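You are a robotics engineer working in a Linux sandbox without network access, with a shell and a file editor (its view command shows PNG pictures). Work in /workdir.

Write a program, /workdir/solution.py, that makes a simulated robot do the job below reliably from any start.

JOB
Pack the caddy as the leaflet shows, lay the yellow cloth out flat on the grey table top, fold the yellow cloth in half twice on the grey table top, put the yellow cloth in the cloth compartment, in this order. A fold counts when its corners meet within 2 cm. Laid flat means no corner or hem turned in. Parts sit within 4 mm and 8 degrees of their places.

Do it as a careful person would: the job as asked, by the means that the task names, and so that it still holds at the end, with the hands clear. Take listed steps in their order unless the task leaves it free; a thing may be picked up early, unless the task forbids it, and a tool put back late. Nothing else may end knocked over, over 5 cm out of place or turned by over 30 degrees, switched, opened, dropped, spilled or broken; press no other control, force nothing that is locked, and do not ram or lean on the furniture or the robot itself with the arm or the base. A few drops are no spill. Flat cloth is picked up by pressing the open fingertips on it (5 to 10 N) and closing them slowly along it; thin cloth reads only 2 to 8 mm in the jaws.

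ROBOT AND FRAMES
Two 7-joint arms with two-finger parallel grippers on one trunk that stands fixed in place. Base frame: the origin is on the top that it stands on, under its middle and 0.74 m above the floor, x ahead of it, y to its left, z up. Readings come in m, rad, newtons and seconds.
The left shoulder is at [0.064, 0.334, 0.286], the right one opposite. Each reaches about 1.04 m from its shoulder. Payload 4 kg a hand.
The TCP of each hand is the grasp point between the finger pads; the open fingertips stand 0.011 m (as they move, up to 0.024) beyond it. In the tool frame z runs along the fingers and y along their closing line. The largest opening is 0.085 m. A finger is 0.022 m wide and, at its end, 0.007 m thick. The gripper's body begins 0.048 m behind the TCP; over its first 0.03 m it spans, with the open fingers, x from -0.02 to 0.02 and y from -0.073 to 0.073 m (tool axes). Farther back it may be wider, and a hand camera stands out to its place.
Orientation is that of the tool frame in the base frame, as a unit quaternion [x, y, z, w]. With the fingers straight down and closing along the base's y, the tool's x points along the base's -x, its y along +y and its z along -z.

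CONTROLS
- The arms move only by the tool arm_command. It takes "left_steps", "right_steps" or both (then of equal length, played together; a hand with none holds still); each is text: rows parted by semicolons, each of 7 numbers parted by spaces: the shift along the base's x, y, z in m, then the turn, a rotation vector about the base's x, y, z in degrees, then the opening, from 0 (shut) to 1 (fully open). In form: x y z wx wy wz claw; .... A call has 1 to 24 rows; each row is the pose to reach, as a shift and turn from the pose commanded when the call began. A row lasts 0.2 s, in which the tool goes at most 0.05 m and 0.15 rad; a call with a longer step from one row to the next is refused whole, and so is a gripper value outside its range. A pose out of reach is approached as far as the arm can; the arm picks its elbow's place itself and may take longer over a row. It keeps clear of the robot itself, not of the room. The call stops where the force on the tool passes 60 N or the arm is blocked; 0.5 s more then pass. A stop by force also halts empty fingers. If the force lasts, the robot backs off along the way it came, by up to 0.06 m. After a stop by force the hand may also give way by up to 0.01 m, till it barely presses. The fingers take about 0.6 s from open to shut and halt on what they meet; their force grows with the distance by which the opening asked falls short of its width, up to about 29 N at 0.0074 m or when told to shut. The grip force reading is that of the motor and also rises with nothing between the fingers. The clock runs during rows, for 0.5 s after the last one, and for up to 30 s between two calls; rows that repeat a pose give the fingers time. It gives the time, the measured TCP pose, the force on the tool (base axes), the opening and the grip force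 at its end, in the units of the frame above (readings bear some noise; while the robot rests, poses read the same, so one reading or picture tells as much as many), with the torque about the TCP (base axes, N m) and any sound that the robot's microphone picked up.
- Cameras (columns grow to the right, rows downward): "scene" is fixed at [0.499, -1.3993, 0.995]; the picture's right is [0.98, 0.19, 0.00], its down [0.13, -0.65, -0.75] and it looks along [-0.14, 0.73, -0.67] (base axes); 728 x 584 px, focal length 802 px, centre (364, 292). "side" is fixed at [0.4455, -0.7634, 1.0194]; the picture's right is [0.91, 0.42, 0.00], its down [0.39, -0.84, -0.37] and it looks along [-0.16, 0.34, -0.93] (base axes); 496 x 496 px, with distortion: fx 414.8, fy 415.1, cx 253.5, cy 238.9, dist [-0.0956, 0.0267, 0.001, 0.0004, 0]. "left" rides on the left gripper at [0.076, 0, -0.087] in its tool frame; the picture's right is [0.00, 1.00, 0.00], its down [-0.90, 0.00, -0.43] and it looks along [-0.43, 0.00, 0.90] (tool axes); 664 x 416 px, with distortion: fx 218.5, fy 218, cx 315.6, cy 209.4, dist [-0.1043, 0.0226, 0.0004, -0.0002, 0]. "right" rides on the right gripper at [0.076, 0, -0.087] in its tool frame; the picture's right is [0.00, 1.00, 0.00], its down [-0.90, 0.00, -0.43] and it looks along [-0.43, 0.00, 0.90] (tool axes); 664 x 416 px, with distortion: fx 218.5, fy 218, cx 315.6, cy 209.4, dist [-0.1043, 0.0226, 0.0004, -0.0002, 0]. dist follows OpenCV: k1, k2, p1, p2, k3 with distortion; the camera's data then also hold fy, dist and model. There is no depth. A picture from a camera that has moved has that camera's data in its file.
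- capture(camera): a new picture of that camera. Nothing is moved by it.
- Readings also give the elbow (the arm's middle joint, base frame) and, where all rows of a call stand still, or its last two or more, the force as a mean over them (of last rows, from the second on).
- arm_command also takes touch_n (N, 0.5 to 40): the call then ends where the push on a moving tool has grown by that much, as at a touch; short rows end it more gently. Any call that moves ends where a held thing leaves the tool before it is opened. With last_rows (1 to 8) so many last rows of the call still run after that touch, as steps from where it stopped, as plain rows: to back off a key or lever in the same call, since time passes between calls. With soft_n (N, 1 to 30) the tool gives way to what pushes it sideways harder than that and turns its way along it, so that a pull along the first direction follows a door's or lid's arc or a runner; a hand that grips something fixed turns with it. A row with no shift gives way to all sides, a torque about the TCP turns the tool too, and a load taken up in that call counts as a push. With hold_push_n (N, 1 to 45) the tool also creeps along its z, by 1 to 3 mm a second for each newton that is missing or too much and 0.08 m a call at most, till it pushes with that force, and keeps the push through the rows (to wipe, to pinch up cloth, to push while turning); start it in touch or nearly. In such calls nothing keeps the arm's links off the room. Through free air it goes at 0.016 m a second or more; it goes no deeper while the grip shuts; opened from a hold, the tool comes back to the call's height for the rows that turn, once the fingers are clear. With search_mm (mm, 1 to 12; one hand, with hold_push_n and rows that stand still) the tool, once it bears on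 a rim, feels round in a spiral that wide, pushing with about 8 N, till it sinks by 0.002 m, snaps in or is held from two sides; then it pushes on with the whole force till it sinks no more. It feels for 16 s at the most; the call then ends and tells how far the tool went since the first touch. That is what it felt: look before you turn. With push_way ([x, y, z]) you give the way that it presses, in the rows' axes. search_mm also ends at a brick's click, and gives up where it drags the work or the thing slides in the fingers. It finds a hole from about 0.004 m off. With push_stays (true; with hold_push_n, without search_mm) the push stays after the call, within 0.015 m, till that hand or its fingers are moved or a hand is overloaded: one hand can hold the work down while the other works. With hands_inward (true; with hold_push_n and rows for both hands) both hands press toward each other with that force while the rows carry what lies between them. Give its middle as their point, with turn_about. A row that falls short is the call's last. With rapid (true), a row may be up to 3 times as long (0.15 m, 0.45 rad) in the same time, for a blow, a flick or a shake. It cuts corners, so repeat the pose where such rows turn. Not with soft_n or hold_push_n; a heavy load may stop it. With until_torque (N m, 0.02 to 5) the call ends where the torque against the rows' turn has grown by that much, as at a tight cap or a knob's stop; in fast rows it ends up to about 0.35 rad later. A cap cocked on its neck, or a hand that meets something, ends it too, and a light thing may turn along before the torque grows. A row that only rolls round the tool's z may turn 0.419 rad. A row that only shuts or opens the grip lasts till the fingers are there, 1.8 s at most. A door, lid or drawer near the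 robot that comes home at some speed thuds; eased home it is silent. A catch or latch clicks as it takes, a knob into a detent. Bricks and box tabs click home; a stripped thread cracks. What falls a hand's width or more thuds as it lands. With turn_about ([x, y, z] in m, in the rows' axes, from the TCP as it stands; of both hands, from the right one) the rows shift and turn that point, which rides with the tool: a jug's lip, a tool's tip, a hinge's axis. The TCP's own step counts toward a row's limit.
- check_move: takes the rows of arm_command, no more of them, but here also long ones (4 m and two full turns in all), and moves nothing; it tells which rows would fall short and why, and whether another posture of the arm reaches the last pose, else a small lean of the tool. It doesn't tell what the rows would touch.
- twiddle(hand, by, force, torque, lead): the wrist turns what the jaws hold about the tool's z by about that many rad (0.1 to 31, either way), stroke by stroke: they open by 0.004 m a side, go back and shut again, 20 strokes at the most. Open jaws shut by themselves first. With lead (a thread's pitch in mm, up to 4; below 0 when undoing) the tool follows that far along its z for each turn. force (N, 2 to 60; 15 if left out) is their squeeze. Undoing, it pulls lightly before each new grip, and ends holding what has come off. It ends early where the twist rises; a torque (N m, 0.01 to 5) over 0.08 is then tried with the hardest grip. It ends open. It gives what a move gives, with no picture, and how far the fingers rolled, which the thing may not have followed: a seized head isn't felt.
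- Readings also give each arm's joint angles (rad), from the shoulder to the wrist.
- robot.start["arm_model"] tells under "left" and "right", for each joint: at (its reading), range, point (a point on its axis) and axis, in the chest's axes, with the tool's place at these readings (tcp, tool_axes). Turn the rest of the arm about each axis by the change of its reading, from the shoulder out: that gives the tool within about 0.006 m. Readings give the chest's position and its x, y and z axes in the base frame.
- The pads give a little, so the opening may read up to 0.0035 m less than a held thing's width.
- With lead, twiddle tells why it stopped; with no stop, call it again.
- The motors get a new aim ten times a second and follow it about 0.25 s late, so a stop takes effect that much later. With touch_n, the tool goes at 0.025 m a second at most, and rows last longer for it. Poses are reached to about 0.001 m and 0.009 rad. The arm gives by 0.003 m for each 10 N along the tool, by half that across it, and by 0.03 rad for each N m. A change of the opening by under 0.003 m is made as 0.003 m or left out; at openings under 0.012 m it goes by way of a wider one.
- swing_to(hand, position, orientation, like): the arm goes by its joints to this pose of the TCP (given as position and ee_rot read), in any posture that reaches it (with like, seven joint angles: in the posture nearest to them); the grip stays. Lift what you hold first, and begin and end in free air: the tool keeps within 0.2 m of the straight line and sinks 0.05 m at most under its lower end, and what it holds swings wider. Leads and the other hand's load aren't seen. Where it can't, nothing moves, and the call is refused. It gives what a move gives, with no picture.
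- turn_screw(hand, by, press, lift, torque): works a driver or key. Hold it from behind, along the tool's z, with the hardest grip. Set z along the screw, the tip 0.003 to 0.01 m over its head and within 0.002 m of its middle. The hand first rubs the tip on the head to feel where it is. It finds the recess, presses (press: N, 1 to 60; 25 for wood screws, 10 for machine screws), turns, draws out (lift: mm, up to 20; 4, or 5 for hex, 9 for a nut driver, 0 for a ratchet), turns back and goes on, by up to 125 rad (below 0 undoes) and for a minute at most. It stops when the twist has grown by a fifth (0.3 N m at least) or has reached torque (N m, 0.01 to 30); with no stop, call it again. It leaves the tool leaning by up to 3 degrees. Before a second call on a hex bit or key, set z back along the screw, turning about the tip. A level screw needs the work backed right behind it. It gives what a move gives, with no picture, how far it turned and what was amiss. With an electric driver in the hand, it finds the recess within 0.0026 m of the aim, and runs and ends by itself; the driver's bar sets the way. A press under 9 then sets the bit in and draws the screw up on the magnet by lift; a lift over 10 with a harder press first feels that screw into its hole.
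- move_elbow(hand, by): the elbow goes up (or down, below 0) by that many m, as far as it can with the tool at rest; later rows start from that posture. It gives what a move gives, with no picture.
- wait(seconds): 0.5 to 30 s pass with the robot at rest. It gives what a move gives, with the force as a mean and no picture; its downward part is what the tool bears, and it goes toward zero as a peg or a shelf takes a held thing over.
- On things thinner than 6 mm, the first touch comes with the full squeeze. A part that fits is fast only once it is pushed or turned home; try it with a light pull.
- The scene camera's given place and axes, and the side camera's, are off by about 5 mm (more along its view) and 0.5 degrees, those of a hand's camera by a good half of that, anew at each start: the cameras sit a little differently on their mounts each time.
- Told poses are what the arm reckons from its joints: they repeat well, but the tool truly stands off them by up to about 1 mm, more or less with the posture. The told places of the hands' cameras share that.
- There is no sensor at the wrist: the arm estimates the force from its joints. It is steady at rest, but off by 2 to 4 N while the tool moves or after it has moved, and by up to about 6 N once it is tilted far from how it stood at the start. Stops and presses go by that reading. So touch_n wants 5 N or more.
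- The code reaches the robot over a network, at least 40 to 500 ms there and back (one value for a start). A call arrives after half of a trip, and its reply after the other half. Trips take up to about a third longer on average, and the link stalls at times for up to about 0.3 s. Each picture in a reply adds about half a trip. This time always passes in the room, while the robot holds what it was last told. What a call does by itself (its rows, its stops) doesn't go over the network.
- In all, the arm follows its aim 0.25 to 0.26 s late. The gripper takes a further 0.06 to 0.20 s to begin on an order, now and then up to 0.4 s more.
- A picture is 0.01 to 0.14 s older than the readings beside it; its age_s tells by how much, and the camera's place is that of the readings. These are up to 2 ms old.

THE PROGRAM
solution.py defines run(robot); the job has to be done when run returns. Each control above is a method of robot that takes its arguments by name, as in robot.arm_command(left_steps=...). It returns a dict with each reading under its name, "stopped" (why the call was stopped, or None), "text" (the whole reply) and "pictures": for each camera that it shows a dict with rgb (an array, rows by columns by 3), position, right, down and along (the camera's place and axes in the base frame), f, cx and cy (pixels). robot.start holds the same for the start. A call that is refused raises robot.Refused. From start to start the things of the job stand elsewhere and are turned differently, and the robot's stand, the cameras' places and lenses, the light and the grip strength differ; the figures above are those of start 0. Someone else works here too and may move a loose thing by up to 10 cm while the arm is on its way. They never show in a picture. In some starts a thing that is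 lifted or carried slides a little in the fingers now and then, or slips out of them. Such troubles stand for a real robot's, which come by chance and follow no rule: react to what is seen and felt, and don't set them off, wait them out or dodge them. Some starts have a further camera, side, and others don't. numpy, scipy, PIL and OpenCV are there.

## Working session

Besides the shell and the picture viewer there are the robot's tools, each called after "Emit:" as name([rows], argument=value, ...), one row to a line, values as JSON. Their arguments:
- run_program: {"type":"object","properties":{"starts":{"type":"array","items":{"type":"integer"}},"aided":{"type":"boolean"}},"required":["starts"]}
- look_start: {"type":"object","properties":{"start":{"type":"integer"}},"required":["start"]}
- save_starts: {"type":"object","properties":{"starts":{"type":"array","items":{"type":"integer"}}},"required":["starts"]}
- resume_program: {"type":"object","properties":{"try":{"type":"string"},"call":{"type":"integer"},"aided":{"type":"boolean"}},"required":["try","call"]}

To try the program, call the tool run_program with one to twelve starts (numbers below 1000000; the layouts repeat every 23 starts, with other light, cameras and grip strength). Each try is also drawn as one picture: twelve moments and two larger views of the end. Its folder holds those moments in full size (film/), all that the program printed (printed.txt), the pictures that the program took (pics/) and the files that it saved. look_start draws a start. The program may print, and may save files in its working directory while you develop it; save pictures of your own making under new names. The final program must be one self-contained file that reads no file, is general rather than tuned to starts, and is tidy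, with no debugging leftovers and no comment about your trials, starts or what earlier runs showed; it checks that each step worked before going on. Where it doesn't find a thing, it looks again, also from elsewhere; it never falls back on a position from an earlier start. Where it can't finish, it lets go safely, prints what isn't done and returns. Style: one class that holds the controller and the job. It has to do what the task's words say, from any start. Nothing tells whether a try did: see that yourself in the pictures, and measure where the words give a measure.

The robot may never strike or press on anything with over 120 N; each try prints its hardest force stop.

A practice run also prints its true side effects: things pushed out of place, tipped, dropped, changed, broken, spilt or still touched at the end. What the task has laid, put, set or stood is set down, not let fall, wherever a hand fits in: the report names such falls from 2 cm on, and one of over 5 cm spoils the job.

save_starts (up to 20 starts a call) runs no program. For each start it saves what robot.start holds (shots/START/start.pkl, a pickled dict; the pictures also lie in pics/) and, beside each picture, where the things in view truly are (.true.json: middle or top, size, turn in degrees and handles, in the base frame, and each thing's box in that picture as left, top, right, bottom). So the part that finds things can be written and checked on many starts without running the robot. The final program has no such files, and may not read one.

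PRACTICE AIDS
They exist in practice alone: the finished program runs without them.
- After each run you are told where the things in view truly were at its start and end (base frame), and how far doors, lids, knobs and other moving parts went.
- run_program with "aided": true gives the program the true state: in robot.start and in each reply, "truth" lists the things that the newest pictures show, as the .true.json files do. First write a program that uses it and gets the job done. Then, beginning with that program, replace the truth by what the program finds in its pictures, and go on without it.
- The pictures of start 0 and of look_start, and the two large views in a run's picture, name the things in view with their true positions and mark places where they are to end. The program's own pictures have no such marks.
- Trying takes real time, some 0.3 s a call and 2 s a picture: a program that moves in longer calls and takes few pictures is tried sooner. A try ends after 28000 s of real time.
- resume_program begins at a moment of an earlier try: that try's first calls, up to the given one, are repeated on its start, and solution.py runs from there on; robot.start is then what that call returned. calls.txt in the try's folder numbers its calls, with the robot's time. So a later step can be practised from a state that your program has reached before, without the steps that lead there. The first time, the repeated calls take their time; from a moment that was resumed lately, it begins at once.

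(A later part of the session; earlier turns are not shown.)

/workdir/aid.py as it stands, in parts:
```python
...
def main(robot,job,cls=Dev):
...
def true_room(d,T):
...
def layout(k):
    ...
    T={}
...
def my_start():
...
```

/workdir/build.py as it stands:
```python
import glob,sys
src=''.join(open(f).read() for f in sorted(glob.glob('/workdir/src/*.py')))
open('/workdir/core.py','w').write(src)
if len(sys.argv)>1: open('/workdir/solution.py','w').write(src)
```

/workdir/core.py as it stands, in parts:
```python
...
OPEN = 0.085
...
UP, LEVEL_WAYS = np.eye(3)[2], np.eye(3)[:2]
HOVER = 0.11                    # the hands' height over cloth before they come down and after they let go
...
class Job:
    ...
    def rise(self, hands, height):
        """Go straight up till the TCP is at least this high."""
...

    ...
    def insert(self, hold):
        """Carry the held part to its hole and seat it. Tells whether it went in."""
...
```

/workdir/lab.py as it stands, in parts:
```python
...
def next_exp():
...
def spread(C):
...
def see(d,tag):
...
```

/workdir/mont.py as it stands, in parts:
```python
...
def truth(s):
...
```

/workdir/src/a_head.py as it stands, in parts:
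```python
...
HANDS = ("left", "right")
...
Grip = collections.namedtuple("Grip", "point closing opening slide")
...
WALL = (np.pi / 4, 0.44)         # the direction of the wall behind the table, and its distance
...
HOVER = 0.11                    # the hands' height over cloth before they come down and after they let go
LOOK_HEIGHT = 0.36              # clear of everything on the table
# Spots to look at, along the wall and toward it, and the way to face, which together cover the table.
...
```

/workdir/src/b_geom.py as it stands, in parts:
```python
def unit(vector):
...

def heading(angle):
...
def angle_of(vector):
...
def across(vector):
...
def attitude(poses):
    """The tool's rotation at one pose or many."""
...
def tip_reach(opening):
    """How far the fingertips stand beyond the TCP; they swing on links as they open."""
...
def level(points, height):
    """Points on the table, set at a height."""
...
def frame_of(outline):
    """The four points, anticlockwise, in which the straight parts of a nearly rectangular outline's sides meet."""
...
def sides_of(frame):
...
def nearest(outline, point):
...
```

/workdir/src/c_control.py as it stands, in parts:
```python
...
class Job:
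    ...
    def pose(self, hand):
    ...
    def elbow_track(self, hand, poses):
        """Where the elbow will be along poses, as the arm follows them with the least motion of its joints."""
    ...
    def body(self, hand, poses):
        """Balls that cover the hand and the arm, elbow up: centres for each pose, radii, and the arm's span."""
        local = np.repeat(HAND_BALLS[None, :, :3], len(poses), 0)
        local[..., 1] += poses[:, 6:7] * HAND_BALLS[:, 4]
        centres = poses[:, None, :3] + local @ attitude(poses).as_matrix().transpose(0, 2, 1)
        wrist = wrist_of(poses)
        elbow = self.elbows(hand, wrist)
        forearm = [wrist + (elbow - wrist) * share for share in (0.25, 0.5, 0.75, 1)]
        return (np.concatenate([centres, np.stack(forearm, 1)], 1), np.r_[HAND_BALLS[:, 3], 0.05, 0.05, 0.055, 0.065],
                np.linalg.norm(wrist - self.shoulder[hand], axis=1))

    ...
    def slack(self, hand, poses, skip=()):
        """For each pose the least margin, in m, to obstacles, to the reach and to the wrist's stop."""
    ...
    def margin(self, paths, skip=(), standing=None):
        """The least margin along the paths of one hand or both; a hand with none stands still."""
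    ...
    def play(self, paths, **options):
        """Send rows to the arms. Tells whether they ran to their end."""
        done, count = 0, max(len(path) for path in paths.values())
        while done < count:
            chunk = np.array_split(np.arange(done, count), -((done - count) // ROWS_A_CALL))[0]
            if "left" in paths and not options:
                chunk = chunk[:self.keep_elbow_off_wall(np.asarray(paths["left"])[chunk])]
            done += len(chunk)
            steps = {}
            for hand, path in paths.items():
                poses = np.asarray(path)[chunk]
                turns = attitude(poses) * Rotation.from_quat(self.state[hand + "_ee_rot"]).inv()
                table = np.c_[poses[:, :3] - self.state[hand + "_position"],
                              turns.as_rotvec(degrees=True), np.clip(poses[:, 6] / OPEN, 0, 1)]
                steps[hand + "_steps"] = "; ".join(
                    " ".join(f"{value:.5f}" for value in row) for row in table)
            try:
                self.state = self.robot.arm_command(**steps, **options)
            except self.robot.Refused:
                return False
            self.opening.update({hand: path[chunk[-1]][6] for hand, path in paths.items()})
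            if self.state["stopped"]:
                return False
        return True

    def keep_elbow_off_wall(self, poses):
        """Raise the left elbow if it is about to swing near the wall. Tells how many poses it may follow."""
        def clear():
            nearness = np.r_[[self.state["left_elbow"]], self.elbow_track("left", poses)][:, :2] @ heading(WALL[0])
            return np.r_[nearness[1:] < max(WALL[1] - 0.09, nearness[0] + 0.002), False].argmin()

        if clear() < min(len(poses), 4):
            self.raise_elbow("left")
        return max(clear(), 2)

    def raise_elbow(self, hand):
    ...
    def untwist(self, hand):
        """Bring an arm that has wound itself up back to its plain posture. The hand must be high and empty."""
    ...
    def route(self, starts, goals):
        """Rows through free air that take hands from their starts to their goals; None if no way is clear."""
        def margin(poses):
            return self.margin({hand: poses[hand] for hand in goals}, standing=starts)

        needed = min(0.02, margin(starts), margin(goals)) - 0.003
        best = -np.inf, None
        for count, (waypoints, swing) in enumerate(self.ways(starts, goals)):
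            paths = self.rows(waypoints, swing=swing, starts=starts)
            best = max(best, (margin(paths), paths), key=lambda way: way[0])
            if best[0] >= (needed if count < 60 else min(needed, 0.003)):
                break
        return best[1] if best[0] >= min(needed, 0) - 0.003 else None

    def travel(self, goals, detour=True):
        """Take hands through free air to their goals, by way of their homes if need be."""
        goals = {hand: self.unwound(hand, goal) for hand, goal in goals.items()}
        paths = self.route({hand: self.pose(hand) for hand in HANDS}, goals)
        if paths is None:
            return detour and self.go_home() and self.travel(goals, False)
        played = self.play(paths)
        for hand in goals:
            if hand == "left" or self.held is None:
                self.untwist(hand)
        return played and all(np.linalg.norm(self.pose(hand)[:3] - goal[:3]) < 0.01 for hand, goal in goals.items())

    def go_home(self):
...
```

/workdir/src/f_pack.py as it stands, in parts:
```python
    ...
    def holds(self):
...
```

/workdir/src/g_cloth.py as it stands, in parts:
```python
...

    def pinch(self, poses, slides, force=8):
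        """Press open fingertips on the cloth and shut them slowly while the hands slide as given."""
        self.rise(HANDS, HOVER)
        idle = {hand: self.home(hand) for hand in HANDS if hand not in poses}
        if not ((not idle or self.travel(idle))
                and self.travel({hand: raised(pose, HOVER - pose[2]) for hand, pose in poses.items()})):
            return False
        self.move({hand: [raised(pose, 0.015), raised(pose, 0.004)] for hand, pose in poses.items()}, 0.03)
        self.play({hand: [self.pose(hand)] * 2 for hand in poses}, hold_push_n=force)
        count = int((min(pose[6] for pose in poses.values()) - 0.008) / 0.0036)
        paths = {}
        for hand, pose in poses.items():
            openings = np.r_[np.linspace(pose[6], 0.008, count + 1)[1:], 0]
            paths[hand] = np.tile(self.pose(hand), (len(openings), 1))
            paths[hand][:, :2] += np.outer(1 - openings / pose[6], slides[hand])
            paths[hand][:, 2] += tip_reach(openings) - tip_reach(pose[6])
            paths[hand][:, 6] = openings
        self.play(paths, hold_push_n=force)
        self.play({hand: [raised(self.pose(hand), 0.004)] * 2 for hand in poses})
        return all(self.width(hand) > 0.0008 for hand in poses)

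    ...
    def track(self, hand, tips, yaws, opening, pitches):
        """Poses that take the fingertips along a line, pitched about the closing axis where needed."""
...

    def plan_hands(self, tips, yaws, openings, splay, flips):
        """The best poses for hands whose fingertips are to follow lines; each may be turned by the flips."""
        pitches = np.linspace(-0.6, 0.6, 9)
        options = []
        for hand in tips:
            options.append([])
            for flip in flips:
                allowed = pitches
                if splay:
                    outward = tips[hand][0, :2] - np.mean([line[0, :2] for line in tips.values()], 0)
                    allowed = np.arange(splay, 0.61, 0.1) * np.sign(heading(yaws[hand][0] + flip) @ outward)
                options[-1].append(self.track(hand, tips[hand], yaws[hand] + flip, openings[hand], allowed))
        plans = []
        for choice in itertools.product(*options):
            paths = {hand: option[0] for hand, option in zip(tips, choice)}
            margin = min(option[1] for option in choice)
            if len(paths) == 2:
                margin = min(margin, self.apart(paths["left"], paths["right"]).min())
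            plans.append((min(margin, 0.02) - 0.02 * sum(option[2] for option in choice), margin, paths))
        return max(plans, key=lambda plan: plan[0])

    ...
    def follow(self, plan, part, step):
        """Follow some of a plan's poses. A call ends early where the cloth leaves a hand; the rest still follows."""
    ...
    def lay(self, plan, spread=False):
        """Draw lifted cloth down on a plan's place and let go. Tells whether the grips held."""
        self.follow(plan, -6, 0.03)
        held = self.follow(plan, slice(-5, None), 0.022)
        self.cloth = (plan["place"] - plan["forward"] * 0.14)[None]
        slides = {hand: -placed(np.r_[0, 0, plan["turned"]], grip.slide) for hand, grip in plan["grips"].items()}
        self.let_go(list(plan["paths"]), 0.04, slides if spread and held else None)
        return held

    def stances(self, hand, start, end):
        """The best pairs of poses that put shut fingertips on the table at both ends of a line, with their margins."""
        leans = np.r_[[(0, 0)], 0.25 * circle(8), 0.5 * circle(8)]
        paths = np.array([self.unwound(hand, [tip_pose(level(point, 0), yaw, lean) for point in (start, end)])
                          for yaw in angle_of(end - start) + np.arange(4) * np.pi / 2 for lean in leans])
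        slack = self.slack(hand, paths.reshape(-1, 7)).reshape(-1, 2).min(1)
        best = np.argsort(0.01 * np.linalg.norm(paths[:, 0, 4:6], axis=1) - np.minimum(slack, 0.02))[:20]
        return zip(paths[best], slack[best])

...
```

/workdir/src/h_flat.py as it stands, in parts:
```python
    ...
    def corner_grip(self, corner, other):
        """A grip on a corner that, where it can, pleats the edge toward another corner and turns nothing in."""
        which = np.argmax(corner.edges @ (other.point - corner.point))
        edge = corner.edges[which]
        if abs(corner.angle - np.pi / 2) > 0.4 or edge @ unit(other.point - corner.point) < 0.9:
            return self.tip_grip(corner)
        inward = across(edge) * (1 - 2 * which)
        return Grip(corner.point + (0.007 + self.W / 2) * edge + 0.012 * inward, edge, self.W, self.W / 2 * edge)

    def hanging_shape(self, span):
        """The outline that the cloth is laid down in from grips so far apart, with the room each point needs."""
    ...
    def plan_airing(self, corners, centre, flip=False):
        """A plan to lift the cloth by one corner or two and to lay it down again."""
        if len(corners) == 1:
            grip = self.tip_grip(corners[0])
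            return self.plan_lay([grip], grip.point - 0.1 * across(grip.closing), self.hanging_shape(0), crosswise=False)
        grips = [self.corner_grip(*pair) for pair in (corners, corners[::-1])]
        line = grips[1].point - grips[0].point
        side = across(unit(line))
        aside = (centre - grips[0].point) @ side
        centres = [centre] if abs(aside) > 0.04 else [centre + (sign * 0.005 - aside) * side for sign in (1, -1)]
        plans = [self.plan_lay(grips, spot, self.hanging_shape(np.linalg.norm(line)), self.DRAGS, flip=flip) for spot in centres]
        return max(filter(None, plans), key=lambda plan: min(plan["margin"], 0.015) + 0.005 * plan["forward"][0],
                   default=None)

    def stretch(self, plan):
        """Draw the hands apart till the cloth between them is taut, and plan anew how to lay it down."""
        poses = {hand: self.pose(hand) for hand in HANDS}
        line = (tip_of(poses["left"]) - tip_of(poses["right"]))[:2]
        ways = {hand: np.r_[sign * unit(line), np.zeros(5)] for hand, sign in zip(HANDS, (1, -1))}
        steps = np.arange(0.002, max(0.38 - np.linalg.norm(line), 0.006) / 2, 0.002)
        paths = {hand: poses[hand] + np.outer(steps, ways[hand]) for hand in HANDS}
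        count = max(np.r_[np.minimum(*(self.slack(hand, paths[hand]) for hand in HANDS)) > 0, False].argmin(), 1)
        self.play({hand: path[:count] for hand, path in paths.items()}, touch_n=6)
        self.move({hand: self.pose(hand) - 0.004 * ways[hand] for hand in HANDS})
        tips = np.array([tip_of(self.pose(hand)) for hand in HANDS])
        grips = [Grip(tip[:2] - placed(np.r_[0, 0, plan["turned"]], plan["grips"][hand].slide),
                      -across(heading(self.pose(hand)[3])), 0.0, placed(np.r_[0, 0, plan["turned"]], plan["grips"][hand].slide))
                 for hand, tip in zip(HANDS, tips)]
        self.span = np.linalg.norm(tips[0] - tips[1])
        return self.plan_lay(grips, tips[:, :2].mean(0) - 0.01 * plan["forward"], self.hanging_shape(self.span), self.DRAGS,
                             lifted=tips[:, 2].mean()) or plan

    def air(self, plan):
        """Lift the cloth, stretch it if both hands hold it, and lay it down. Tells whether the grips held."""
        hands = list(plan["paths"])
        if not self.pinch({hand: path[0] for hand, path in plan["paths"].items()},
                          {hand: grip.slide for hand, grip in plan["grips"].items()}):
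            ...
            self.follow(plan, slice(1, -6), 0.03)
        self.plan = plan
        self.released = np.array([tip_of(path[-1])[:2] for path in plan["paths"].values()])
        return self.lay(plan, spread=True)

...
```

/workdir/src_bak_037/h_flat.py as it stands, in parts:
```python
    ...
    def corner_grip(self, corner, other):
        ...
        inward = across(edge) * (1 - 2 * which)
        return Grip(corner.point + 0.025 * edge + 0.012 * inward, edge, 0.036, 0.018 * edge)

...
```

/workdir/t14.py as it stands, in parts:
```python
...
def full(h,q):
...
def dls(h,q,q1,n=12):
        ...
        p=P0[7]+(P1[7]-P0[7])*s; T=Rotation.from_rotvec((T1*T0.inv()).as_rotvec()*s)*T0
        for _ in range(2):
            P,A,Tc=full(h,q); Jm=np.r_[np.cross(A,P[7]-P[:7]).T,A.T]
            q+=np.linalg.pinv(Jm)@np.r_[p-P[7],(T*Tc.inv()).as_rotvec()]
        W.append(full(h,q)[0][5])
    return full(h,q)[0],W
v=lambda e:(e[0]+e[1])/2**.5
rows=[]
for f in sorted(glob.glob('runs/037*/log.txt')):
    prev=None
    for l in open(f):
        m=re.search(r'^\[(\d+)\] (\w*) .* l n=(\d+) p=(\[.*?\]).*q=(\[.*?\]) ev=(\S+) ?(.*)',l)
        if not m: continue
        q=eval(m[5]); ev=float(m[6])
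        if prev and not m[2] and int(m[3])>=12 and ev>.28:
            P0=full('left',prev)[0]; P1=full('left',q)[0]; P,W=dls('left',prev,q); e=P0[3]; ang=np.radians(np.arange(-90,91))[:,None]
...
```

```bash
cd /workdir && cat src/f_pack.py
```

```text
    # ---- Looking round ----

    def lookouts(self):
        """Pictures of the table from one place after another."""
        table = np.array([0, 0, WALL[0] - np.pi / 2])
        for along, toward, facing in LOOKOUTS:
            pose = self.viewpoint("right", placed(table, (along, toward)), LOOK_HEIGHT, table[2] + np.radians(facing))
            if self.travel({"right": pose}):
                yield self.look()

    def views_round(self, spot, height):
        """Pictures of a spot from one side after another."""
        for turn in (225, 135, 45, 315, 180, 90):
            poses = [self.viewpoint("right", spot, height + lift, np.radians(turn)) for lift in (0, 0.03, 0.06, 0.1)]
            pose = next((pose for pose in poses if self.slack("right", pose)[0] > 0.02), None)
            if pose is not None and self.travel({"right": pose}):
                yield self.look()

    def survey(self):
        """Find the caddy, the leaflet and the parts, and learn how the right camera sits."""
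        self.rise(HANDS, LOOK_HEIGHT)
        self.travel({hand: self.home(hand) for hand in HANDS})
        views = []
        for view in self.lookouts():
            views.append(view)
            if self.caddy is None:
                self.caddy = self.find_caddy(view)
            if self.caddy is not None and len(views) > 1 and self.find_leaflet(views):
                break
        else:
            raise Unfinished("the caddy and the leaflet were not found")
        for view in views[::-1]:
            self.note_parts(view)
        self.cloth = np.concatenate([self.cloth_spots(view) for view in views])
        close = []
        for view in self.views_round(placed(self.caddy, (0.095, 0)), 0.14):
            close.append(view)
            if len(close) >= 4 and self.calibrate(close):
                return
        if not self.calibrate(close):
            raise Unfinished("the caddy's holes could not be made out")

    def cloth_spots(self, view):
        """Spots on the table that a picture shows the cloth on."""
        mask = cv2.erode((self.evidence(view, "yellow") > 0.5).astype(np.uint8), np.ones((5, 5), np.uint8))
        pixels = np.argwhere(mask[::4, ::4])[:, ::-1] * 4
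        return self.cast(view, pixels, 0.005) if len(pixels) else np.zeros((0, 2))

    def follow_caddy(self, view):
        frame = self.find_caddy(view)
        if frame is not None and np.linalg.norm(frame[:2] - self.caddy[:2]) > 0.008:
            self.caddy = frame

    def search_fallen(self, name, spot):
        """Look round a spot for a part that has fallen. Tells whether it was found."""
        for _ in range(3):
            views = list(itertools.islice(self.views_round(spot, 0.17), 3))
            if len(views) < 2:
                return False
            self.follow_caddy(views[-1])
            sighting = self.find_fallen(views, name, spot)
            if sighting is None:
                return False
            self.parts[name] = sighting[:2]
            if np.linalg.norm(sighting.foot[:2] - spot) < 0.09:
                break
            spot = sighting.foot[:2]
        foot, axis = self.parts[name]
        if abs(axis[2]) > 0.975:
            plumb = UP * np.sign(axis[2])
            self.parts[name] = foot + (axis - plumb) * PARTS[name].height / 2, plumb
        self.fallen[name] = foot[:2]
        return True

    def search_part(self, name):
        """Look for a part where it was, then all over the table. Tells whether it was found."""
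        pose = self.pose("right")
        pose[[2, 6]] = max(pose[2], 0.2), OPEN
        self.move({"right": pose})
        if name not in self.fallen:
            for view in itertools.chain([self.look()], self.lookouts()):
                self.follow_caddy(view)
                if name in self.note_parts(view):
                    return True
            self.fallen[name] = pose[:2]
        spots = [self.fallen[name] + 0.2 * way for way in np.r_[[(0, 0)], circle(6)]]
        return any(self.search_fallen(name, spot) for spot in spots if self.on_table(spot))

    # ---- Packing ----

    def grip_pose(self, name, stance, yaw, pitch, opening):
        """The pose in which the right hand takes hold of a part with a given foot and axis."""
        part = PARTS[name]
        foot, axis = stance
        lying = abs(axis[2]) < 0.5
        depth = min(part.radius - 0.003, 0.012) if lying else 0.004
        along = part.tips + 0.004 if axis[2] > -0.5 else min(part.height - part.tips, 0.012)
        point = foot + axis * along - depth * (UP + level(heading(yaw), 0) * np.tan(pitch))
        if lying:
            point[:2] += heading(yaw) * np.sin(pitch) * np.tan(abs(pitch)) * FINGER_WIDTH / 2
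        pose = tip_pose(point, yaw, heading(yaw) * pitch, part.width)
        pose[6] = opening
        return self.unwound("right", pose)

    def best_pose(self, poses, skip, needed=-0.008):
        """Of poses for the right hand the one with the most room, also on the way down to it, or None."""
        slack = np.min([self.slack("right", raised(poses, lift), skip) for lift in (0, 0.05, 0.11)], 0)
        worth = (np.minimum(slack, 0.012) + 0.1 * np.minimum(slack, 0.04)
                 - 0.012 * np.linalg.norm(poses[:, 4:6], axis=1)
                 - 0.0004 * np.abs(poses[:, 3] - self.pose("right")[3]))
        return poses[worth.argmax()] if slack[worth.argmax()] > needed else None

    def plan_grip(self, name, stance, to_right=False, blind=()):
        """A pose to take a part in, or None. To right a fallen part, the hand leans toward its top."""
        axis = stance[1]
        tilt = np.arccos(np.clip(axis[2], -1, 1))
        pitches = np.linspace(-0.9, 0.9, 19)
        if to_right:
            pitches = pitches[np.abs(tilt - pitches - np.pi / 2 * (tilt > 1.85)) < 0.93]
        elif tilt < 0.9:
            pitches = pitches[np.abs(pitches) < 0.65]
        ways = [(angle_of(axis) + turn, np.cos(turn) * pitch) for turn in (0, np.pi) for pitch in pitches]
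        if np.sin(tilt) < 0.2:
            ways = [(yaw + turn, pitch) for yaw, pitch in ways for turn in np.radians(np.arange(0, 180, 10))]
            ways = [way for way in ways if all(np.cos(way[0] - yaw) < 0.9 for yaw in blind)]
        opening = 2 * PARTS[name].radius + (0.012 if name in self.fallen else 0.02)
        poses = np.array([self.grip_pose(name, stance, *way, opening) for way in ways])
        return self.best_pose(poses, [name], 0.002 if to_right else -0.016 if name in self.fallen else -0.008)

    def approach(self, name):
        """Bring the open fingers round a part, following it if it is moved. Gives the pose, or None."""
        part = PARTS[name]
        blind = []
        for _ in range(5):
            if name not in self.parts and not self.search_part(name):
                return None
            foot, axis = self.parts[name]
            grip = self.plan_grip(name, (foot, axis), to_right=True) if axis[2] < 0.97 else None
            if grip is None:
                grip = self.plan_grip(name, (foot, axis), blind=blind)
            if grip is None:
                del self.parts[name]
                return None
            above = raised(grip, max(0.05, part.height - part.tips + 0.012 + part.radius * np.hypot(*grip[4:6])))
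            self.rise(["right"], 0.15)
            if not (self.travel({"right": raised(above, max(0.15 - above[2], 0))}) and self.move({"right": above})):
                return None
            for lift, limit in ((above[2] - grip[2], 0.008), (0, 0.005)):
                if lift or name not in self.fallen:
                    if name not in self.note_parts(self.look()):
                        blind.append(grip[3])
                        del self.parts[name]
                        break
                if np.linalg.norm(self.parts[name][0] - foot) > limit:
                    break
                swing = np.cross(axis, self.parts[name][1])[2]
                foot, axis = self.parts[name]
                grip = self.grip_pose(name, (foot, axis), grip[3] + swing, grip[4:6] @ heading(grip[3]), grip[6])
                if lift == 0:
                    return grip if self.move({"right": grip}) else None
                self.move({"right": raised(grip, lift)})
                if not self.move({"right": grip}, 0.005, touch_n=10):
                    if name in self.fallen and self.pose("right")[2] - grip[2] < 0.008:
                        return raised(self.pose("right"), 0.002)
                    del self.parts[name]
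                    break
            self.move({"right": raised(self.pose("right"), above[2] - grip[2])}, 0.02)
        return None

    def in_hand(self, hold):
        """Where a held part's foot and axis now are; a hold has them in the tool's axes."""
        pose = self.pose("right")
        return pose[:3] + attitude(pose).apply(hold[0]), attitude(pose).apply(hold[1])

    def holds(self):
        return self.width("right") > 0.015

    def take(self, name):
        """Pick a part up and lift it over the others. Gives the hold, or None."""
        pose = self.approach(name)
        if pose is None:
            return None
        pose[6] = 0
        self.move({"right": pose})
        if not PARTS[name].width - 0.011 < self.width("right") < 2 * PARTS[name].radius + 0.004:
            self.release(name, 0.02)
            del self.parts[name]
            return None
        pose = self.pose("right")
        foot, axis = self.parts.pop(name)
        hold = attitude(pose).inv().apply([foot - pose[:3], axis]) * (1, 0, 1)
        self.held = name
        if self.move({"right": [raised(pose, 0.02), raised(pose, 0.115 - min(foot[2], foot[2] + axis[2] * PARTS[name].height))]}, 0.02) and self.holds():
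            return hold
        return self.lose()

    def lose(self):
        """Note that the held part has left the fingers."""
        if self.holds():
            raise Unfinished(f"the arm was stopped with the {self.held} in its fingers")
        self.fallen[self.held] = self.pose("right")[:2]
        self.held = None
        self.state = self.robot.wait(seconds=1)

    def release(self, name, gap=0.008):
        pose = self.pose("right")
        pose[6] = min(max(self.width("right"), PARTS[name].width) + gap, OPEN)
        self.held = None
        self.move({"right": pose})
        self.move({"right": raised(pose, 0.1)}, 0.025)

    def placing_poses(self, hold, foot, axis=UP):
        """Poses that give the held part a foot and an axis, with the fingers just open."""
        yaws = np.radians(np.arange(0, 360, 10)) if abs(axis[2]) > 0.5 else angle_of(axis) + np.array([0, np.pi])
        pitches = np.arctan2(hold[1][0], -hold[1][2]) + np.arctan2(axis[:2] @ heading(yaws), axis[2])
        pitches = (pitches + np.pi) % (2 * np.pi) - np.pi
        poses = np.array([[0, 0, 0, yaw, *heading(yaw) * pitch, PARTS[self.held].width + 0.008]
                          for yaw, pitch in zip(yaws, pitches)])
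        poses[:, :3] = foot - attitude(poses).apply(hold[0])
        return np.array([self.unwound("right", pose) for pose in poses])[np.abs(pitches) < 1]

    def slid(self, view, hold):
        """The hold as it is after the part may have slid down in the fingers."""
        foot, axis = self.in_hand(hold)
        fit = self.refit_part(view, self.held, foot - axis * 0.003, axis, axis[None])
        drop = (foot - fit.foot) @ axis
        return hold - np.outer((np.clip(drop, 0, 0.025) * (fit.share > 0.4), 0), hold[1])

    def set_on_table(self, hold):
        """Stand the held part on a free spot, or else lay it so that it can be stood up next."""
        name, here = self.held, self.pose("right")[:2]
        spots = [here + step * way for step in np.arange(0, 0.3, 0.04) for way in circle(12)]
        spots = [spot for spot in [*spots, placed(self.caddy, BAY_MIDDLE)] if self.distance(level(spot, 0.01)) > 0.06
                 and np.linalg.norm(self.cloth - spot, axis=1).min(initial=1) > 0.07
                 and 0.27 < np.linalg.norm(spot - self.shoulder["right"][:2]) < 0.66
                 and spot @ heading(WALL[0]) > TABLE_FRONT + 0.08]
        stances = [(level(spot, self.support(spot)), UP) for spot in spots]
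        stances += [(level(spot, self.support(spot) + PARTS[name].radius) - axis * PARTS[name].height / 2, axis)
                    for spot in spots for axis in level(circle(8), 0)]
        stances += [(level(spot, self.support(spot) + PARTS[name].height), -UP) for spot in spots]
        for foot, axis in stances:
            poses = self.placing_poses(hold, foot, axis)
            pose = self.best_pose(poses, [], 0.004) if len(poses) else None
            if pose is None or axis[2] < 0.5 and self.plan_grip(name, (foot, axis), to_right=True) is None:
                continue
            pose[6] = 0
            if not (self.travel({"right": raised(pose, 0.13)}) and self.move({"right": raised(pose, 0.03)}, 0.025)):
                return self.lose()
            self.move({"right": raised(pose, -0.012)}, 0.003, touch_n=6)
            self.parts[name] = foot, axis
            self.fallen[name] = foot[:2]
            if axis[2] > 0.5 and not self.support(foot[:2]):
                del self.fallen[name]
            return self.release(name, 0.016)
        raise Unfinished(f"there is no free spot for the {name}")

    def insert(self, hold):
        """Carry the held part to its hole and seat it. Tells whether it went in."""
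        name = self.held
        for _ in range(3):
            pose = self.best_pose(self.placing_poses(hold, self.seat(name)), ["caddy"])
            if pose is None:
                return False
            pose[6] = 0
            behind = raised(pose, 0.11)
            behind[:2] -= heading(pose[3]) * 0.04
            if not (self.travel({"right": behind}) and self.holds()):
                return False
            view = self.look()
            hold = self.slid(view, hold)
            before = self.seat(name)
            held = [(name, *self.in_hand(hold))]
            frame = self.gauge_caddy(view, held)[0]
            if frame is None:
                frame = self.find_caddy(view, held)
                if frame is None or np.linalg.norm(self.seat(name, frame) - before) < 0.004:
                    frame = self.caddy
            self.caddy = frame
            if np.linalg.norm(self.seat(name) - before) > 0.012:
                continue
            pose[:3] = self.seat(name) - attitude(pose).apply(hold[0])
            if not (self.move({"right": [raised(pose, 0.105), raised(pose, 0.035)]}, 0.025) and self.holds()):
                return False
            self.move({"right": raised(pose, -0.006)}, 0.003, touch_n=6)
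            if self.pose("right")[2] - pose[2] > 0.011:
                self.play({"right": [self.pose("right")] * 2}, hold_push_n=9, search_mm=4, push_way=[0, 0, -1])
            if self.pose("right")[2] - pose[2] < 0.011:
                return self.holds()
            self.move({"right": raised(self.pose("right"), 0.09)}, 0.02)
        return False

    def seated(self, name, view):
        """Whether a picture shows a part down in its hole."""
        others = [thing for thing in self.parts_over_caddy(()) if thing[0] != name
                  and np.linalg.norm(thing[1] - view["origin"]) < np.linalg.norm(self.seat(name) - view["origin"])]
        fit = self.refit_part(view, name, self.seat(name), UP, LEVEL_WAYS, others=others)
        return fit.share > 0.3 and np.linalg.norm(fit.foot - self.seat(name)) < 0.006

    def pack_part(self, name):
        for _ in range(8):
            hold = self.take(name)
            if hold is None:
                continue
            if self.in_hand(hold)[1][2] > 0.99 and self.insert(hold):
                self.release(name)
                self.packed.append(name)
                view = self.look()
                frame = self.gauge_caddy(view)[0]
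                self.caddy = self.caddy if frame is None else frame
                if self.seated(name, view):
                    return
                self.packed.remove(name)
                self.fallen[name] = self.seat(name)[:2]
            elif self.holds():
                self.set_on_table(hold)
            else:
                self.lose()
        raise Unfinished(f"the {name} could not be packed")
```

```bash
cd /workdir && cat dry.py; cat runs/030_start1/solution.py; cat t17.py; cat off.py
```

```text
from off import *
class R:
    class Refused(Exception): pass
    def __init__(s,j): s.j=j
    def arm_command(s,**k):
        j=s.j; st=dict(j.state)
        for h in HANDS:
            if h+'_steps' in k:
                T=np.array([r.split() for r in k[h+'_steps'].split(';')],float); assert len(T)<=24
                assert np.linalg.norm(np.diff(np.r_[np.zeros((1,3)),T[:,:3]],axis=0),axis=1).max()<(.15 if k.get('rapid') else .05)
                r=T[-1]; st[h+'_position']=list(st[h+'_position']+r[:3]); st[h+'_ee_rot']=list((Rotation.from_rotvec(r[3:6],degrees=True)*Rotation.from_quat(st[h+'_ee_rot'])).as_quat()); st[h+'_width']=max(r[6]*.085,.002)
                st[h+'_elbow']=j.elbows(h,np.array(st[h+'_position'])-Rotation.from_quat(st[h+'_ee_rot']).apply([0,0,.31]))
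        st['stopped']=None; return st
    def swing_to(s,**k): return s.j.state
    move_elbow=wait=swing_to
import sys; sys.path.insert(0,'/workdir')
from lab import *
def job(d):
    true_room(d,layout(1)); x=next_exp()
    e=unit([.013,.285]); n=-across(e); B=np.array([.216,-.027]); O=B+.139*n; fwd=e
    if x=='A1': S={'right':spec(B+.055*n,e,.085)}
    if x=='B1': S={'right':spec(B+.012*n,e,.06,lean=-.3*n,flip=True),'left':spec(O-.008*n,e,.06,lean=.3*n)}
    if x=='C1': S={'right':spec(B+.010*n-.011*fwd,n,.036,slide=.018*n,roll=-.05,flip=True),'left':spec(O-.008*n,e,.036,lean=.45*n)}
    print(d.margin({h:d.unwound(h,s[0])[None] for h,s in S.items()}))
    if 'left' not in S: d.travel({'left':d.home('left')})
    gather(d,S,8)
    base={h:d.pose(h) for h in S}
    for h in S: d.cap(h,'shut')
    follow(d,base,[(0,.03)],fwd,.01)
    for h in S: d.cap(h,'z3')
    follow(d,base,[(0,.16)],fwd,.02); corners(d,'up')
    follow(d,base,[(-.05,.16),(-.03,.12),(.07,.03),(.10,.002)],fwd); corners(d,'down')
    d.let_go(list(S))
    spread(look_at(d,(O+B)/2+.03*fwd,'end'))
def run(robot): main(robot,job)
from off import *
import glob
rows=[]
for r in sorted(glob.glob('runs/037_*')+glob.glob('runs/041_*')):
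    for i,s in enumerate(pickle.load(open(r+'/shots.pkl','rb'))):
        if 'outline' not in s: continue
        o=s['outline']; a=area_of(o)/.285**2
        if a<.935: continue
        F=frame_of(o); c=tr(s)['yellow cloth']; C=np.array(c['own_corners']); k=[np.linalg.norm(C[:,:2]-f,axis=1).argmin() for f in F]
        K=corners_of(o)
        gap=[np.linalg.norm(nearest(o,f)-f)*(1 if cv2.pointPolygonTest(o.astype(np.float32),tuple(f),False)<0 else -1) for f in F]
        m=F.mean(0); tin=[(f-C[j,:2])@unit(f-m) for f,j in zip(F,k)]
        dev=max(abs(cv2.pointPolygonTest(F.astype(np.float32),tuple(p),True)) for p in o)
        rows.append((max(gap),f"{r[5:8]}/{r[14:]:2}:{s['tag']:3} a{a:.3f} t{c['lies_open']:.2f} top{c['top_z']*1000:2.0f} dev{dev*1000:2.0f} sides{np.round(sides_of(F)*1000).astype(int)} gap{np.round(np.array(gap)*1000).astype(int)} true_in{np.round(np.array(tin)*1000).astype(int)} z{np.round(C[k,2]*1000).astype(int)}"))
for _,l in sorted(rows): print(l)
"""offline helpers"""
import pickle,glob,sys,time
from core import *
import core
from mont import montage,save
np.set_printoptions(precision=4,suppress=True,linewidth=200)
class Fake:
    def __init__(s,k): s.start=pickle.load(open(f'/workdir/shots/{k%23}/start.pkl','rb'))
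def job(k=0): return Job(Fake(k))
def shots(run): return pickle.load(open(glob.glob(f'/workdir/runs/{run}')[0]+'/shots.pkl','rb'))
def tr(s): return {a['name']:a for a in s['truth'] or []}
from aid import layout
np.set_printoptions(precision=4,suppress=True,linewidth=200)
def view(j,s):
    j.state=s['read']; return j.view_of(s['pic'],s['cam'])
```

```bash
cd /workdir && cp -r src src_bak_041 && python3 - <<'E'
import re
def sub(f,a,b,n=1):
    s=open(f).read(); assert s.count(a)>=1,(f,a); open(f,'w').write(s.replace(a,b) if n==0 else s.replace(a,b,n))
c='src/c_control.py'
sub(c,'0.05, 0.05, 0.055, 0.065]','0.05, 0.05, 0.06, 0.08]')
sub(c,'''            if "left" in paths and not options:
                chunk = chunk[:self.keep_elbow_off_wall(np.asarray(paths["left"])[chunk])]
''','''            if "left" in paths and "hold_push_n" not in options:
                chunk = chunk[:self.keep_elbow_off_wall(np.asarray(paths["left"])[chunk])]
                if not len(chunk):
                    return False
''')
sub(c,'''        def clear():
            nearness = np.r_[[self.state["left_elbow"]], self.elbow_track("left", poses)][:, :2] @ heading(WALL[0])
            return np.r_[nearness[1:] < max(WALL[1] - 0.09, nearness[0] + 0.002), False].argmin()

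        if clear() < min(len(poses), 4):
            self.raise_elbow("left")
        return max(clear(), 2)
''','''        def clear(gap):
            nearness = np.r_[[self.state["left_elbow"]], self.elbow_track("left", poses)][:, :2] @ heading(WALL[0])
            return np.r_[nearness[1:] < max(WALL[1] - gap, nearness[0] + 0.002), False].argmin()

        if clear(0.09) < min(len(poses), 4):
            self.raise_elbow("left")
        return max(clear(0.09), min(clear(0.062), 2))
''')
sub(c,'''        needed = min(0.02, margin(starts), margin(goals)) - 0.003
        best = -np.inf, None
''','''        if margin(goals) < -0.003:
            return None
        needed = min(0.02, margin(starts), margin(goals)) - 0.003
        best = -np.inf, None
''')
sub(c,'''        paths = self.route({hand: self.pose(hand) for hand in HANDS}, goals)
        if paths is None:
            return detour and self.go_home() and self.travel(goals, False)
        played = self.play(paths)
        for hand in goals:
            if hand == "left" or self.held is None:
                self.untwist(hand)
        return played and all(np.linalg.norm(self.pose(hand)[:3] - goal[:3]) < 0.01 for hand, goal in goals.items())
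''','''        for _ in range(2):
            paths = self.route({hand: self.pose(hand) for hand in HANDS}, goals)
            if paths is None:
                break
            played = self.play(paths)
            for hand in goals:
                if hand == "left" or self.held is None:
                    self.untwist(hand)
            if played and all(np.linalg.norm(self.pose(hand)[:3] - goal[:3]) < 0.01 for hand, goal in goals.items()):
                return True
            if self.held is not None and not self.holds():
                return False
        return detour and self.go_home() and self.travel(goals, False)
''')
sub('src/f_pack.py','if self.slack("right", pose)[0] > 0.02), None)','if self.margin({"right": pose[None]}) > 0.02), None)')
g='src/g_cloth.py'
sub(g,'self.follow(plan, -6, 0.03)','self.follow(plan, slice(-6, -5), 0.03)')
h='src/h_flat.py'
sub(h,'''        return Grip(corner.point + (0.007 + self.W / 2) * edge + 0.012 * inward, edge, self.W, self.W / 2 * edge)''','''        return Grip(corner.point + 0.025 * edge + 0.012 * inward, edge, 0.036, 0.018 * edge)''')
sub(h,'self.DRAGS','DRAGS',0)
sub(h,'''        self.span = np.linalg.norm(tips[0] - tips[1])
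''','''        span = np.linalg.norm(tips[0] - tips[1])
''')
sub(h,'self.hanging_shape(self.span)','self.hanging_shape(span)')
sub(h,'        self.plan = plan\n','')
sub('src/a_head.py','LOOK_HEIGHT =','DRAGS = (0.02, 0.05, 0.08, 0.11)    # how far hanging cloth may be swept along the table as it is laid\nLOOK_HEIGHT =')
E
python3 build.py; grep -n "cap .* right S[67]" runs/041_start11/log.txt runs/041_start2/log.txt; python3 sv.py 4 400 '041/11:S[6789]#' '041/2:S[5678]#'
```

```text
runs/041_start11/log.txt:219:[135] cap 18 right S6 ([[0.303, -0.125, 0.003], [0.27, 0.156, 0.005], [-0.005, 0.122, 0.003], [0.068, -0.104, 0.015]], 0.9)
runs/041_start11/log.txt:254:[155] cap 20 right S7 ([[0.402, 0.088, 0.006], [0.129, 0.147, 0.001], [0.065, -0.112, 0.003], [0.313, -0.126, 0.003]], 0.94)
runs/041_start2/log.txt:208:[133] cap 18 right S6 ([[0.073, -0.144, 0.006], [0.124, 0.026, 0.034], [0.371, 0.034, 0.007], [0.349, -0.151, 0.004]], 0.81)
runs/041_start2/log.txt:243:[153] cap 20 right S7 ([[0.402, 0.112, 0.001], [0.185, 0.043, 0.003], [0.175, -0.207, 0.001], [0.406, -0.158, 0.001]], 0.87)
```

View /workdir/v/a.png

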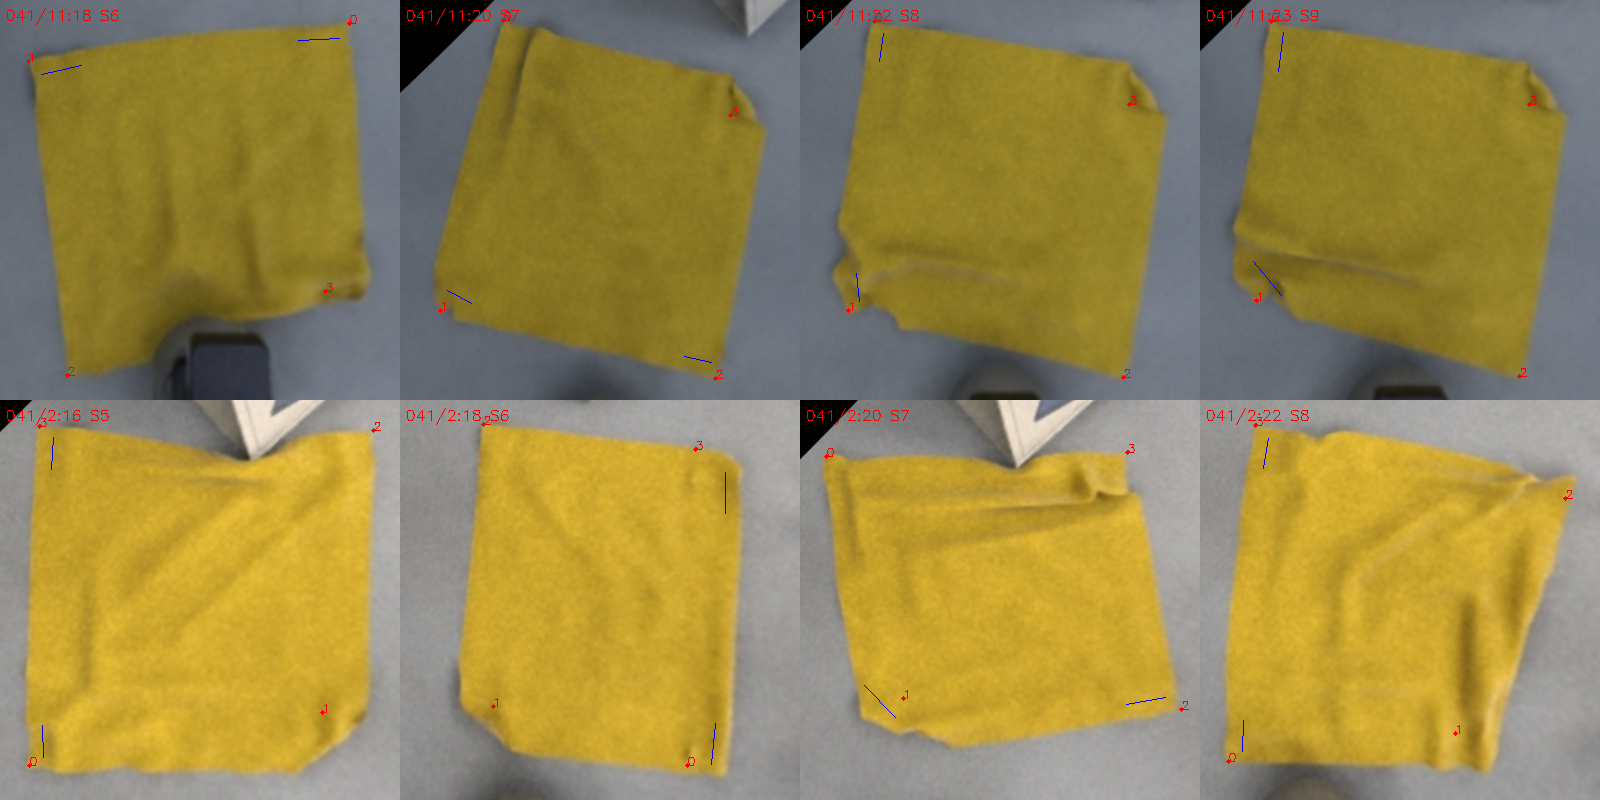

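```bash
cd /workdir && python3 - <<'E'
g='src/g_cloth.py'
s=open(g).read()
s=s[:s.index('    def stances(')]
s+='''    def spread(self, point, way, opening=OPEN, roll=0.025, force=6):
        """Hold the cloth down at a point with one fingertip while the other opens along it and smooths it."""
        openings = np.linspace(0, opening, 2 + int(opening / 0.008))
        tips = level(point + np.outer((0, opening / 2), way), 0)
        score, margin, paths = max((self.plan_hands({hand: tips}, {hand: np.full(2, angle_of(across(way)))},
                                                    {hand: 0.0}, 0, (0, np.pi), steady=True) for hand in HANDS), key=lambda plan: plan[0])
        (hand, path), = paths.items()
        path[:, 4:6] -= roll * way
        if margin < 0 or not self.come_down({hand: path[0]}, force):
            return False
        path = np.tile(self.pose(hand), (len(openings), 1))
        path[:, :2] += np.outer(openings / 2, way)
        path[:, :3] -= np.outer(tip_reach(openings) - tip_reach(0), attitude(path[0]).apply(UP))
        path[:, 6] = openings
        self.play({hand: path}, hold_push_n=force)
        return self.rise([hand], HOVER)
'''
s=s.replace('''    def pinch(self, poses, slides, force=8):
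        """Press open fingertips on the cloth and shut them slowly while the hands slide as given."""
        self.rise(HANDS, HOVER)
''','''    def come_down(self, poses, force):
        """Take one hand or both to poses on the cloth and press the fingertips on it."""
        self.rise(HANDS, HOVER)
''')
s=s.replace('''        self.play({hand: [self.pose(hand)] * 2 for hand in poses}, hold_push_n=force)
        count =''','''        return self.play({hand: [self.pose(hand)] * 2 for hand in poses}, hold_push_n=force)

    def pinch(self, poses, slides, force=8):
        """Press open fingertips on the cloth and shut them slowly while the hands slide as given."""
        if not self.come_down(poses, force):
            return False
        count =''')
s=s.replace('def plan_hands(self, tips, yaws, openings, splay, flips):','def plan_hands(self, tips, yaws, openings, splay, flips, steady=False):')
s=s.replace('''                options[-1].append(self.track(hand, tips[hand], yaws[hand] + flip, openings[hand], allowed))''','''                options[-1] += [self.track(hand, tips[hand], yaws[hand] + flip, openings[hand], group)
                                for group in (allowed[:, None] if steady else [allowed])]''')
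open(g,'w').write(s)
E
python3 build.py
cat > solution.py <<'E'
import sys; sys.path.insert(0,'/workdir')
from lab import *
def rep(d,o):
    F=frame_of(o); gap=[np.linalg.norm(nearest(o,f)-f) for f in F]; print('gaps',np.round(np.array(gap)*1000).astype(int),'sides',np.round(sides_of(F)*1000).astype(int),d.truth['yellow cloth']['lies_open']); return F,gap
def job(d):
    true_room(d,layout(my_start())); x=next_exp(); d.cloth=np.array([[.22,0]])
    o,v=see(d,'S0'); F,gap=rep(d,o)
    for i in range(2):
        k=int(np.argmax(gap)); way=unit(F[k]-F.mean(0))
        print(d.spread(F[k]-way*min(2*gap[k]+.016,.075),way,roll=float(x)))
        o,v=see(d,f'S{i+1}'); F,gap=rep(d,o)
def run(robot): main(robot,job)
E
echo "0.025 0.0 0.05" > queue.txt; cp queue.txt q.bak; python3 dryrun.py 11 041/11:20; cp q.bak queue.txt
```

```text
EXP 0.025
S0 a0.95 gaps [ 5 26  3 17] sides [279 266 285 288] 0.94
True
S1 a0.95 gaps [ 5 26  3 17] sides [279 266 285 288] 0.94
True
S2 a0.95 gaps [ 5 26  3 17] sides [279 266 285 288] 0.94
```

Emit:
resume_program(try="041_start11", call=155, aided=true)

```text
start 11: the program ran to its end; ended at 455 s after 25 calls; force stops 0; side effects: none; picture: runs/042_start11/film.png
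truly, at the start (base frame, m): optics caddy middle [0.477, -0.429, 0.014], turned -43.0 degrees; air blower middle [0.28, -0.481, 0.049], turned -8.0 degrees; lens cleaner bottle middle [0.452, -0.686, 0.044], turned 139.0 degrees; swab tube middle [0.381, -0.656, 0.04], turned -22.0 degrees; lens brush middle [0.527, -0.665, 0.037], turned 41.0 degrees; magnifying loupe middle [0.181, -0.444, 0.022], turned -2.0 degrees; blue cover glass pot middle [0.343, -0.607, 0.018], turned -133.0 degrees; orange cover glass pot middle [0.663, -0.68, 0.018], turned -84.0 degrees; yellow cloth middle [0.16, -0.147, 0.017], its own corners [[0.073, -0.16, 0.001], [0.14, -0.139, 0.001], [0.288, -0.116, 0.001], [0.18, -0.174, 0.012]], 19% lying open; grey table top top [0.354, -0.212, 0.0], turned -45.0 degrees; cloth compartment top [0.432, -0.386, 0.006], turned -43.0 degrees; leaflet middle [0.601, -0.227, 0.133], turned -46.0 degrees
truly, at the end (base frame, m): optics caddy middle [0.477, -0.429, 0.014], turned -43.0 degrees; air blower middle [0.28, -0.481, 0.049], turned -8.0 degrees; lens cleaner bottle middle [0.452, -0.686, 0.044], turned 139.0 degrees; swab tube middle [0.381, -0.656, 0.04], turned -22.0 degrees; lens brush middle [0.527, -0.665, 0.037], turned 41.0 degrees; magnifying loupe middle [0.181, -0.444, 0.022], turned -2.0 degrees; blue cover glass pot middle [0.343, -0.607, 0.018], turned -133.0 degrees; orange cover glass pot middle [0.663, -0.68, 0.018], turned -84.0 degrees; yellow cloth middle [0.228, 0.006, 0.002], its own corners [[0.396, 0.111, 0.006], [0.121, 0.172, 0.004], [0.057, -0.099, 0.002], [0.317, -0.142, 0.016]], 98% lying open; grey table top top [0.354, -0.212, 0.0], turned -45.0 degrees; cloth compartment top [0.432, -0.386, 0.006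], turned -43.0 degrees
EXP 0.025
S0 a0.93 gaps [ 4 27  3 16] sides [276 265 282 285] 0.94
True
S1 a0.95 gaps [ 4 11  4 15] sides [276 269 283 284] 0.96
True
S2 a0.96 gaps [ 4 13  5  2] sides [280 280 280 279] 0.98
```

```bash
cd /workdir && cut -c1-170 runs/042_start11/log.txt | grep -v "^\[[0-9]*\] cap" | head -30; python3 sv.py 3 500 042
```

```text
[1]  t=396 rt=2 l n=3 p=[0.2993, 0.1663, 0.3596] F=[-0.3, 0.0, -0.3] w=0.0403 g=0.1 q=[0.0, -0.0, -0.5, 1.7, -0.0, 1.5, 0.9] ev=0.27 
[2] swing t=399 rt=3 l n=1 p=[0.2993, 0.1662, 0.3596] F=[-0.4, 0.1, -0.2] w=0.0403 g=0.0 q=[0.5, -0.0, -0.1, 1.7, -0.0, 1.5, 0.9] ev=0.27 
[3]  t=402 rt=5 r n=14 p=[0.208, 0.0117, 0.3402] F=[0.7, -0.7, -1.3] w=0.0851 g=0.1 q=[1.2, 0.1, 0.0, 1.6, 0.0, 1.4, -1.9] ev=-0.13 
[5]  t=407 rt=5 r n=13 p=[0.3471, -0.3743, 0.3602] F=[1.1, -0.2, -0.6] w=0.0851 g=0.0 q=[0.6, -0.1, 0.7, 1.8, 0.0, 1.5, -0.9] ev=-0.22 
[6] swing t=410 rt=3 r n=1 p=[0.3466, -0.3748, 0.3609] F=[1.5, 0.8, -0.3] w=0.0851 g=0.1 q=[-0.2, -0.0, 0.0, 1.7, -0.0, 1.5, -0.8] ev=-0.21 
[7]  t=413 rt=4 l n=11 p=[0.3036, -0.1077, 0.1098] F=[0.0, 0.6, 0.2] w=0.0 g=24.6 q=[0.9, 0.7, -0.3, 1.6, 0.2, 0.9, 1.3] ev=0.25 
[8]  t=415 rt=3 l n=4 p=[0.3037, -0.1082, 0.0277] F=[0.3, 0.5, -0.1] w=0.0 g=25.3 q=[0.9, 0.8, -0.2, 1.7, 0.3, 0.7, 1.3] ev=0.24 
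[9]  t=416 rt=5 l n=2 p=[0.3043, -0.1087, 0.0248] F=[-0.3, 1.7, 4.3] w=0.0 g=24.0 q=[0.9, 0.8, -0.2, 1.7, 0.3, 0.7, 1.3] ev=0.24 
[10]  t=420 rt=13 l n=12 p=[0.3269, -0.1443, 0.0128] F=[0.3, 2.8, 4.0] w=0.0851 g=0.2 q=[0.9, 0.9, -0.2, 1.5, 0.3, 0.7, 1.3] ev=0.24 
[11]  t=422 rt=4 l n=3 p=[0.3274, -0.1445, 0.1084] F=[-0.4, -0.5, 0.1] w=0.0851 g=0.1 q=[0.9, 0.7, -0.3, 1.5, 0.2, 0.9, 1.3] ev=0.25 
[12]  t=425 rt=4 l n=12 p=[0.2987, 0.1664, 0.3596] F=[1.1, -1.0, 0.1] w=0.0851 g=0.0 q=[0.5, -0.1, -0.1, 1.7, -0.0, 1.5, 0.9] ev=0.27 
[13]  t=429 rt=5 r n=13 p=[0.222, 0.0076, 0.3391] F=[0.6, -0.1, -1.9] w=0.0851 g=0.0 q=[0.7, 0.2, -0.6, 1.6, 0.1, 1.4, -2.0] ev=-0.11 
[14] swing t=431 rt=3 r n=1 p=[0.2216, 0.0071, 0.3389] F=[1.3, -1.6, -0.3] w=0.0851 g=0.1 q=[1.1, 0.2, -0.0, 1.6, 0.0, 1.4, -1.9] ev=-0.13 
[16]  t=434 rt=2 l n=3 p=[0.3, 0.1663, 0.3603] F=[0.6, -0.7, -0.1] w=0.0851 g=0.1 q=[0.5, -0.0, -0.1, 1.7, -0.0, 1.5, 0.8] ev=0.28 
[17]  t=438 rt=5 r n=16 p=[0.1592, 0.1224, 0.1099] F=[0.4, -0.2, 0.0] w=0.0 g=24.8 q=[1.2, 0.6, -0.1, 1.8, 0.1, 0.8, -0.9] ev=0.02 
[18]  t=440 rt=3 r n=4 p=[0.1587, 0.1215, 0.028] F=[1.1, -0.3, 0.0] w=0.0 g=24.4 q=[1.3, 0.7, -0.1, 1.8, 0.1, 0.6, -0.9] ev=0.06 
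[19]  t=441 rt=5 r n=2 p=[0.1587, 0.1226, 0.0248] F=[0.2, -0.3, 4.8] w=0.0 g=24.3 q=[1.3, 0.7, -0.1, 1.8, 0.1, 0.6, -0.9] ev=0.06 
[20]  t=445 rt=13 r n=12 p=[0.1366, 0.1586, 0.0104] F=[1.6, -2.0, 7.0] w=0.0868 g=2.8 q=[1.4, 0.8, -0.1, 1.7, 0.1, 0.6, -0.9] ev=0.07 
[21]  t=447 rt=4 r n=3 p=[0.136, 0.1585, 0.1063] F=[-0.2, 0.1, -1.3] w=0.0851 g=0.1 q=[1.3, 0.6, -0.1, 1.6, 0.1, 0.8, -0.9] ev=0.03 
[22]  t=448 rt=1 r n=1 p=[0.1361, 0.1585, 0.1096] F=[0.0, -0.4, -1.0] w=0.0851 g=0.0 q=[1.3, 0.6, -0.1, 1.6, 0.1, 0.8, -0.9] ev=0.03 
[23]  t=450 rt=2 l n=3 p=[0.2992, 0.1662, 0.3606] F=[0.4, 0.2, -0.1] w=0.0851 g=0.0 q=[0.5, -0.1, -0.1, 1.7, 0.0, 1.5, 0.8] ev=0.27 
[24]  t=454 rt=4 r n=14 p=[0.2267, 0.0041, 0.3406] F=[0.7, -0.7, -1.0] w=0.0851 g=0.2 q=[1.2, 0.1, 0.1, 1.6, -0.0, 1.4, -1.9] ev=-0.13 
```

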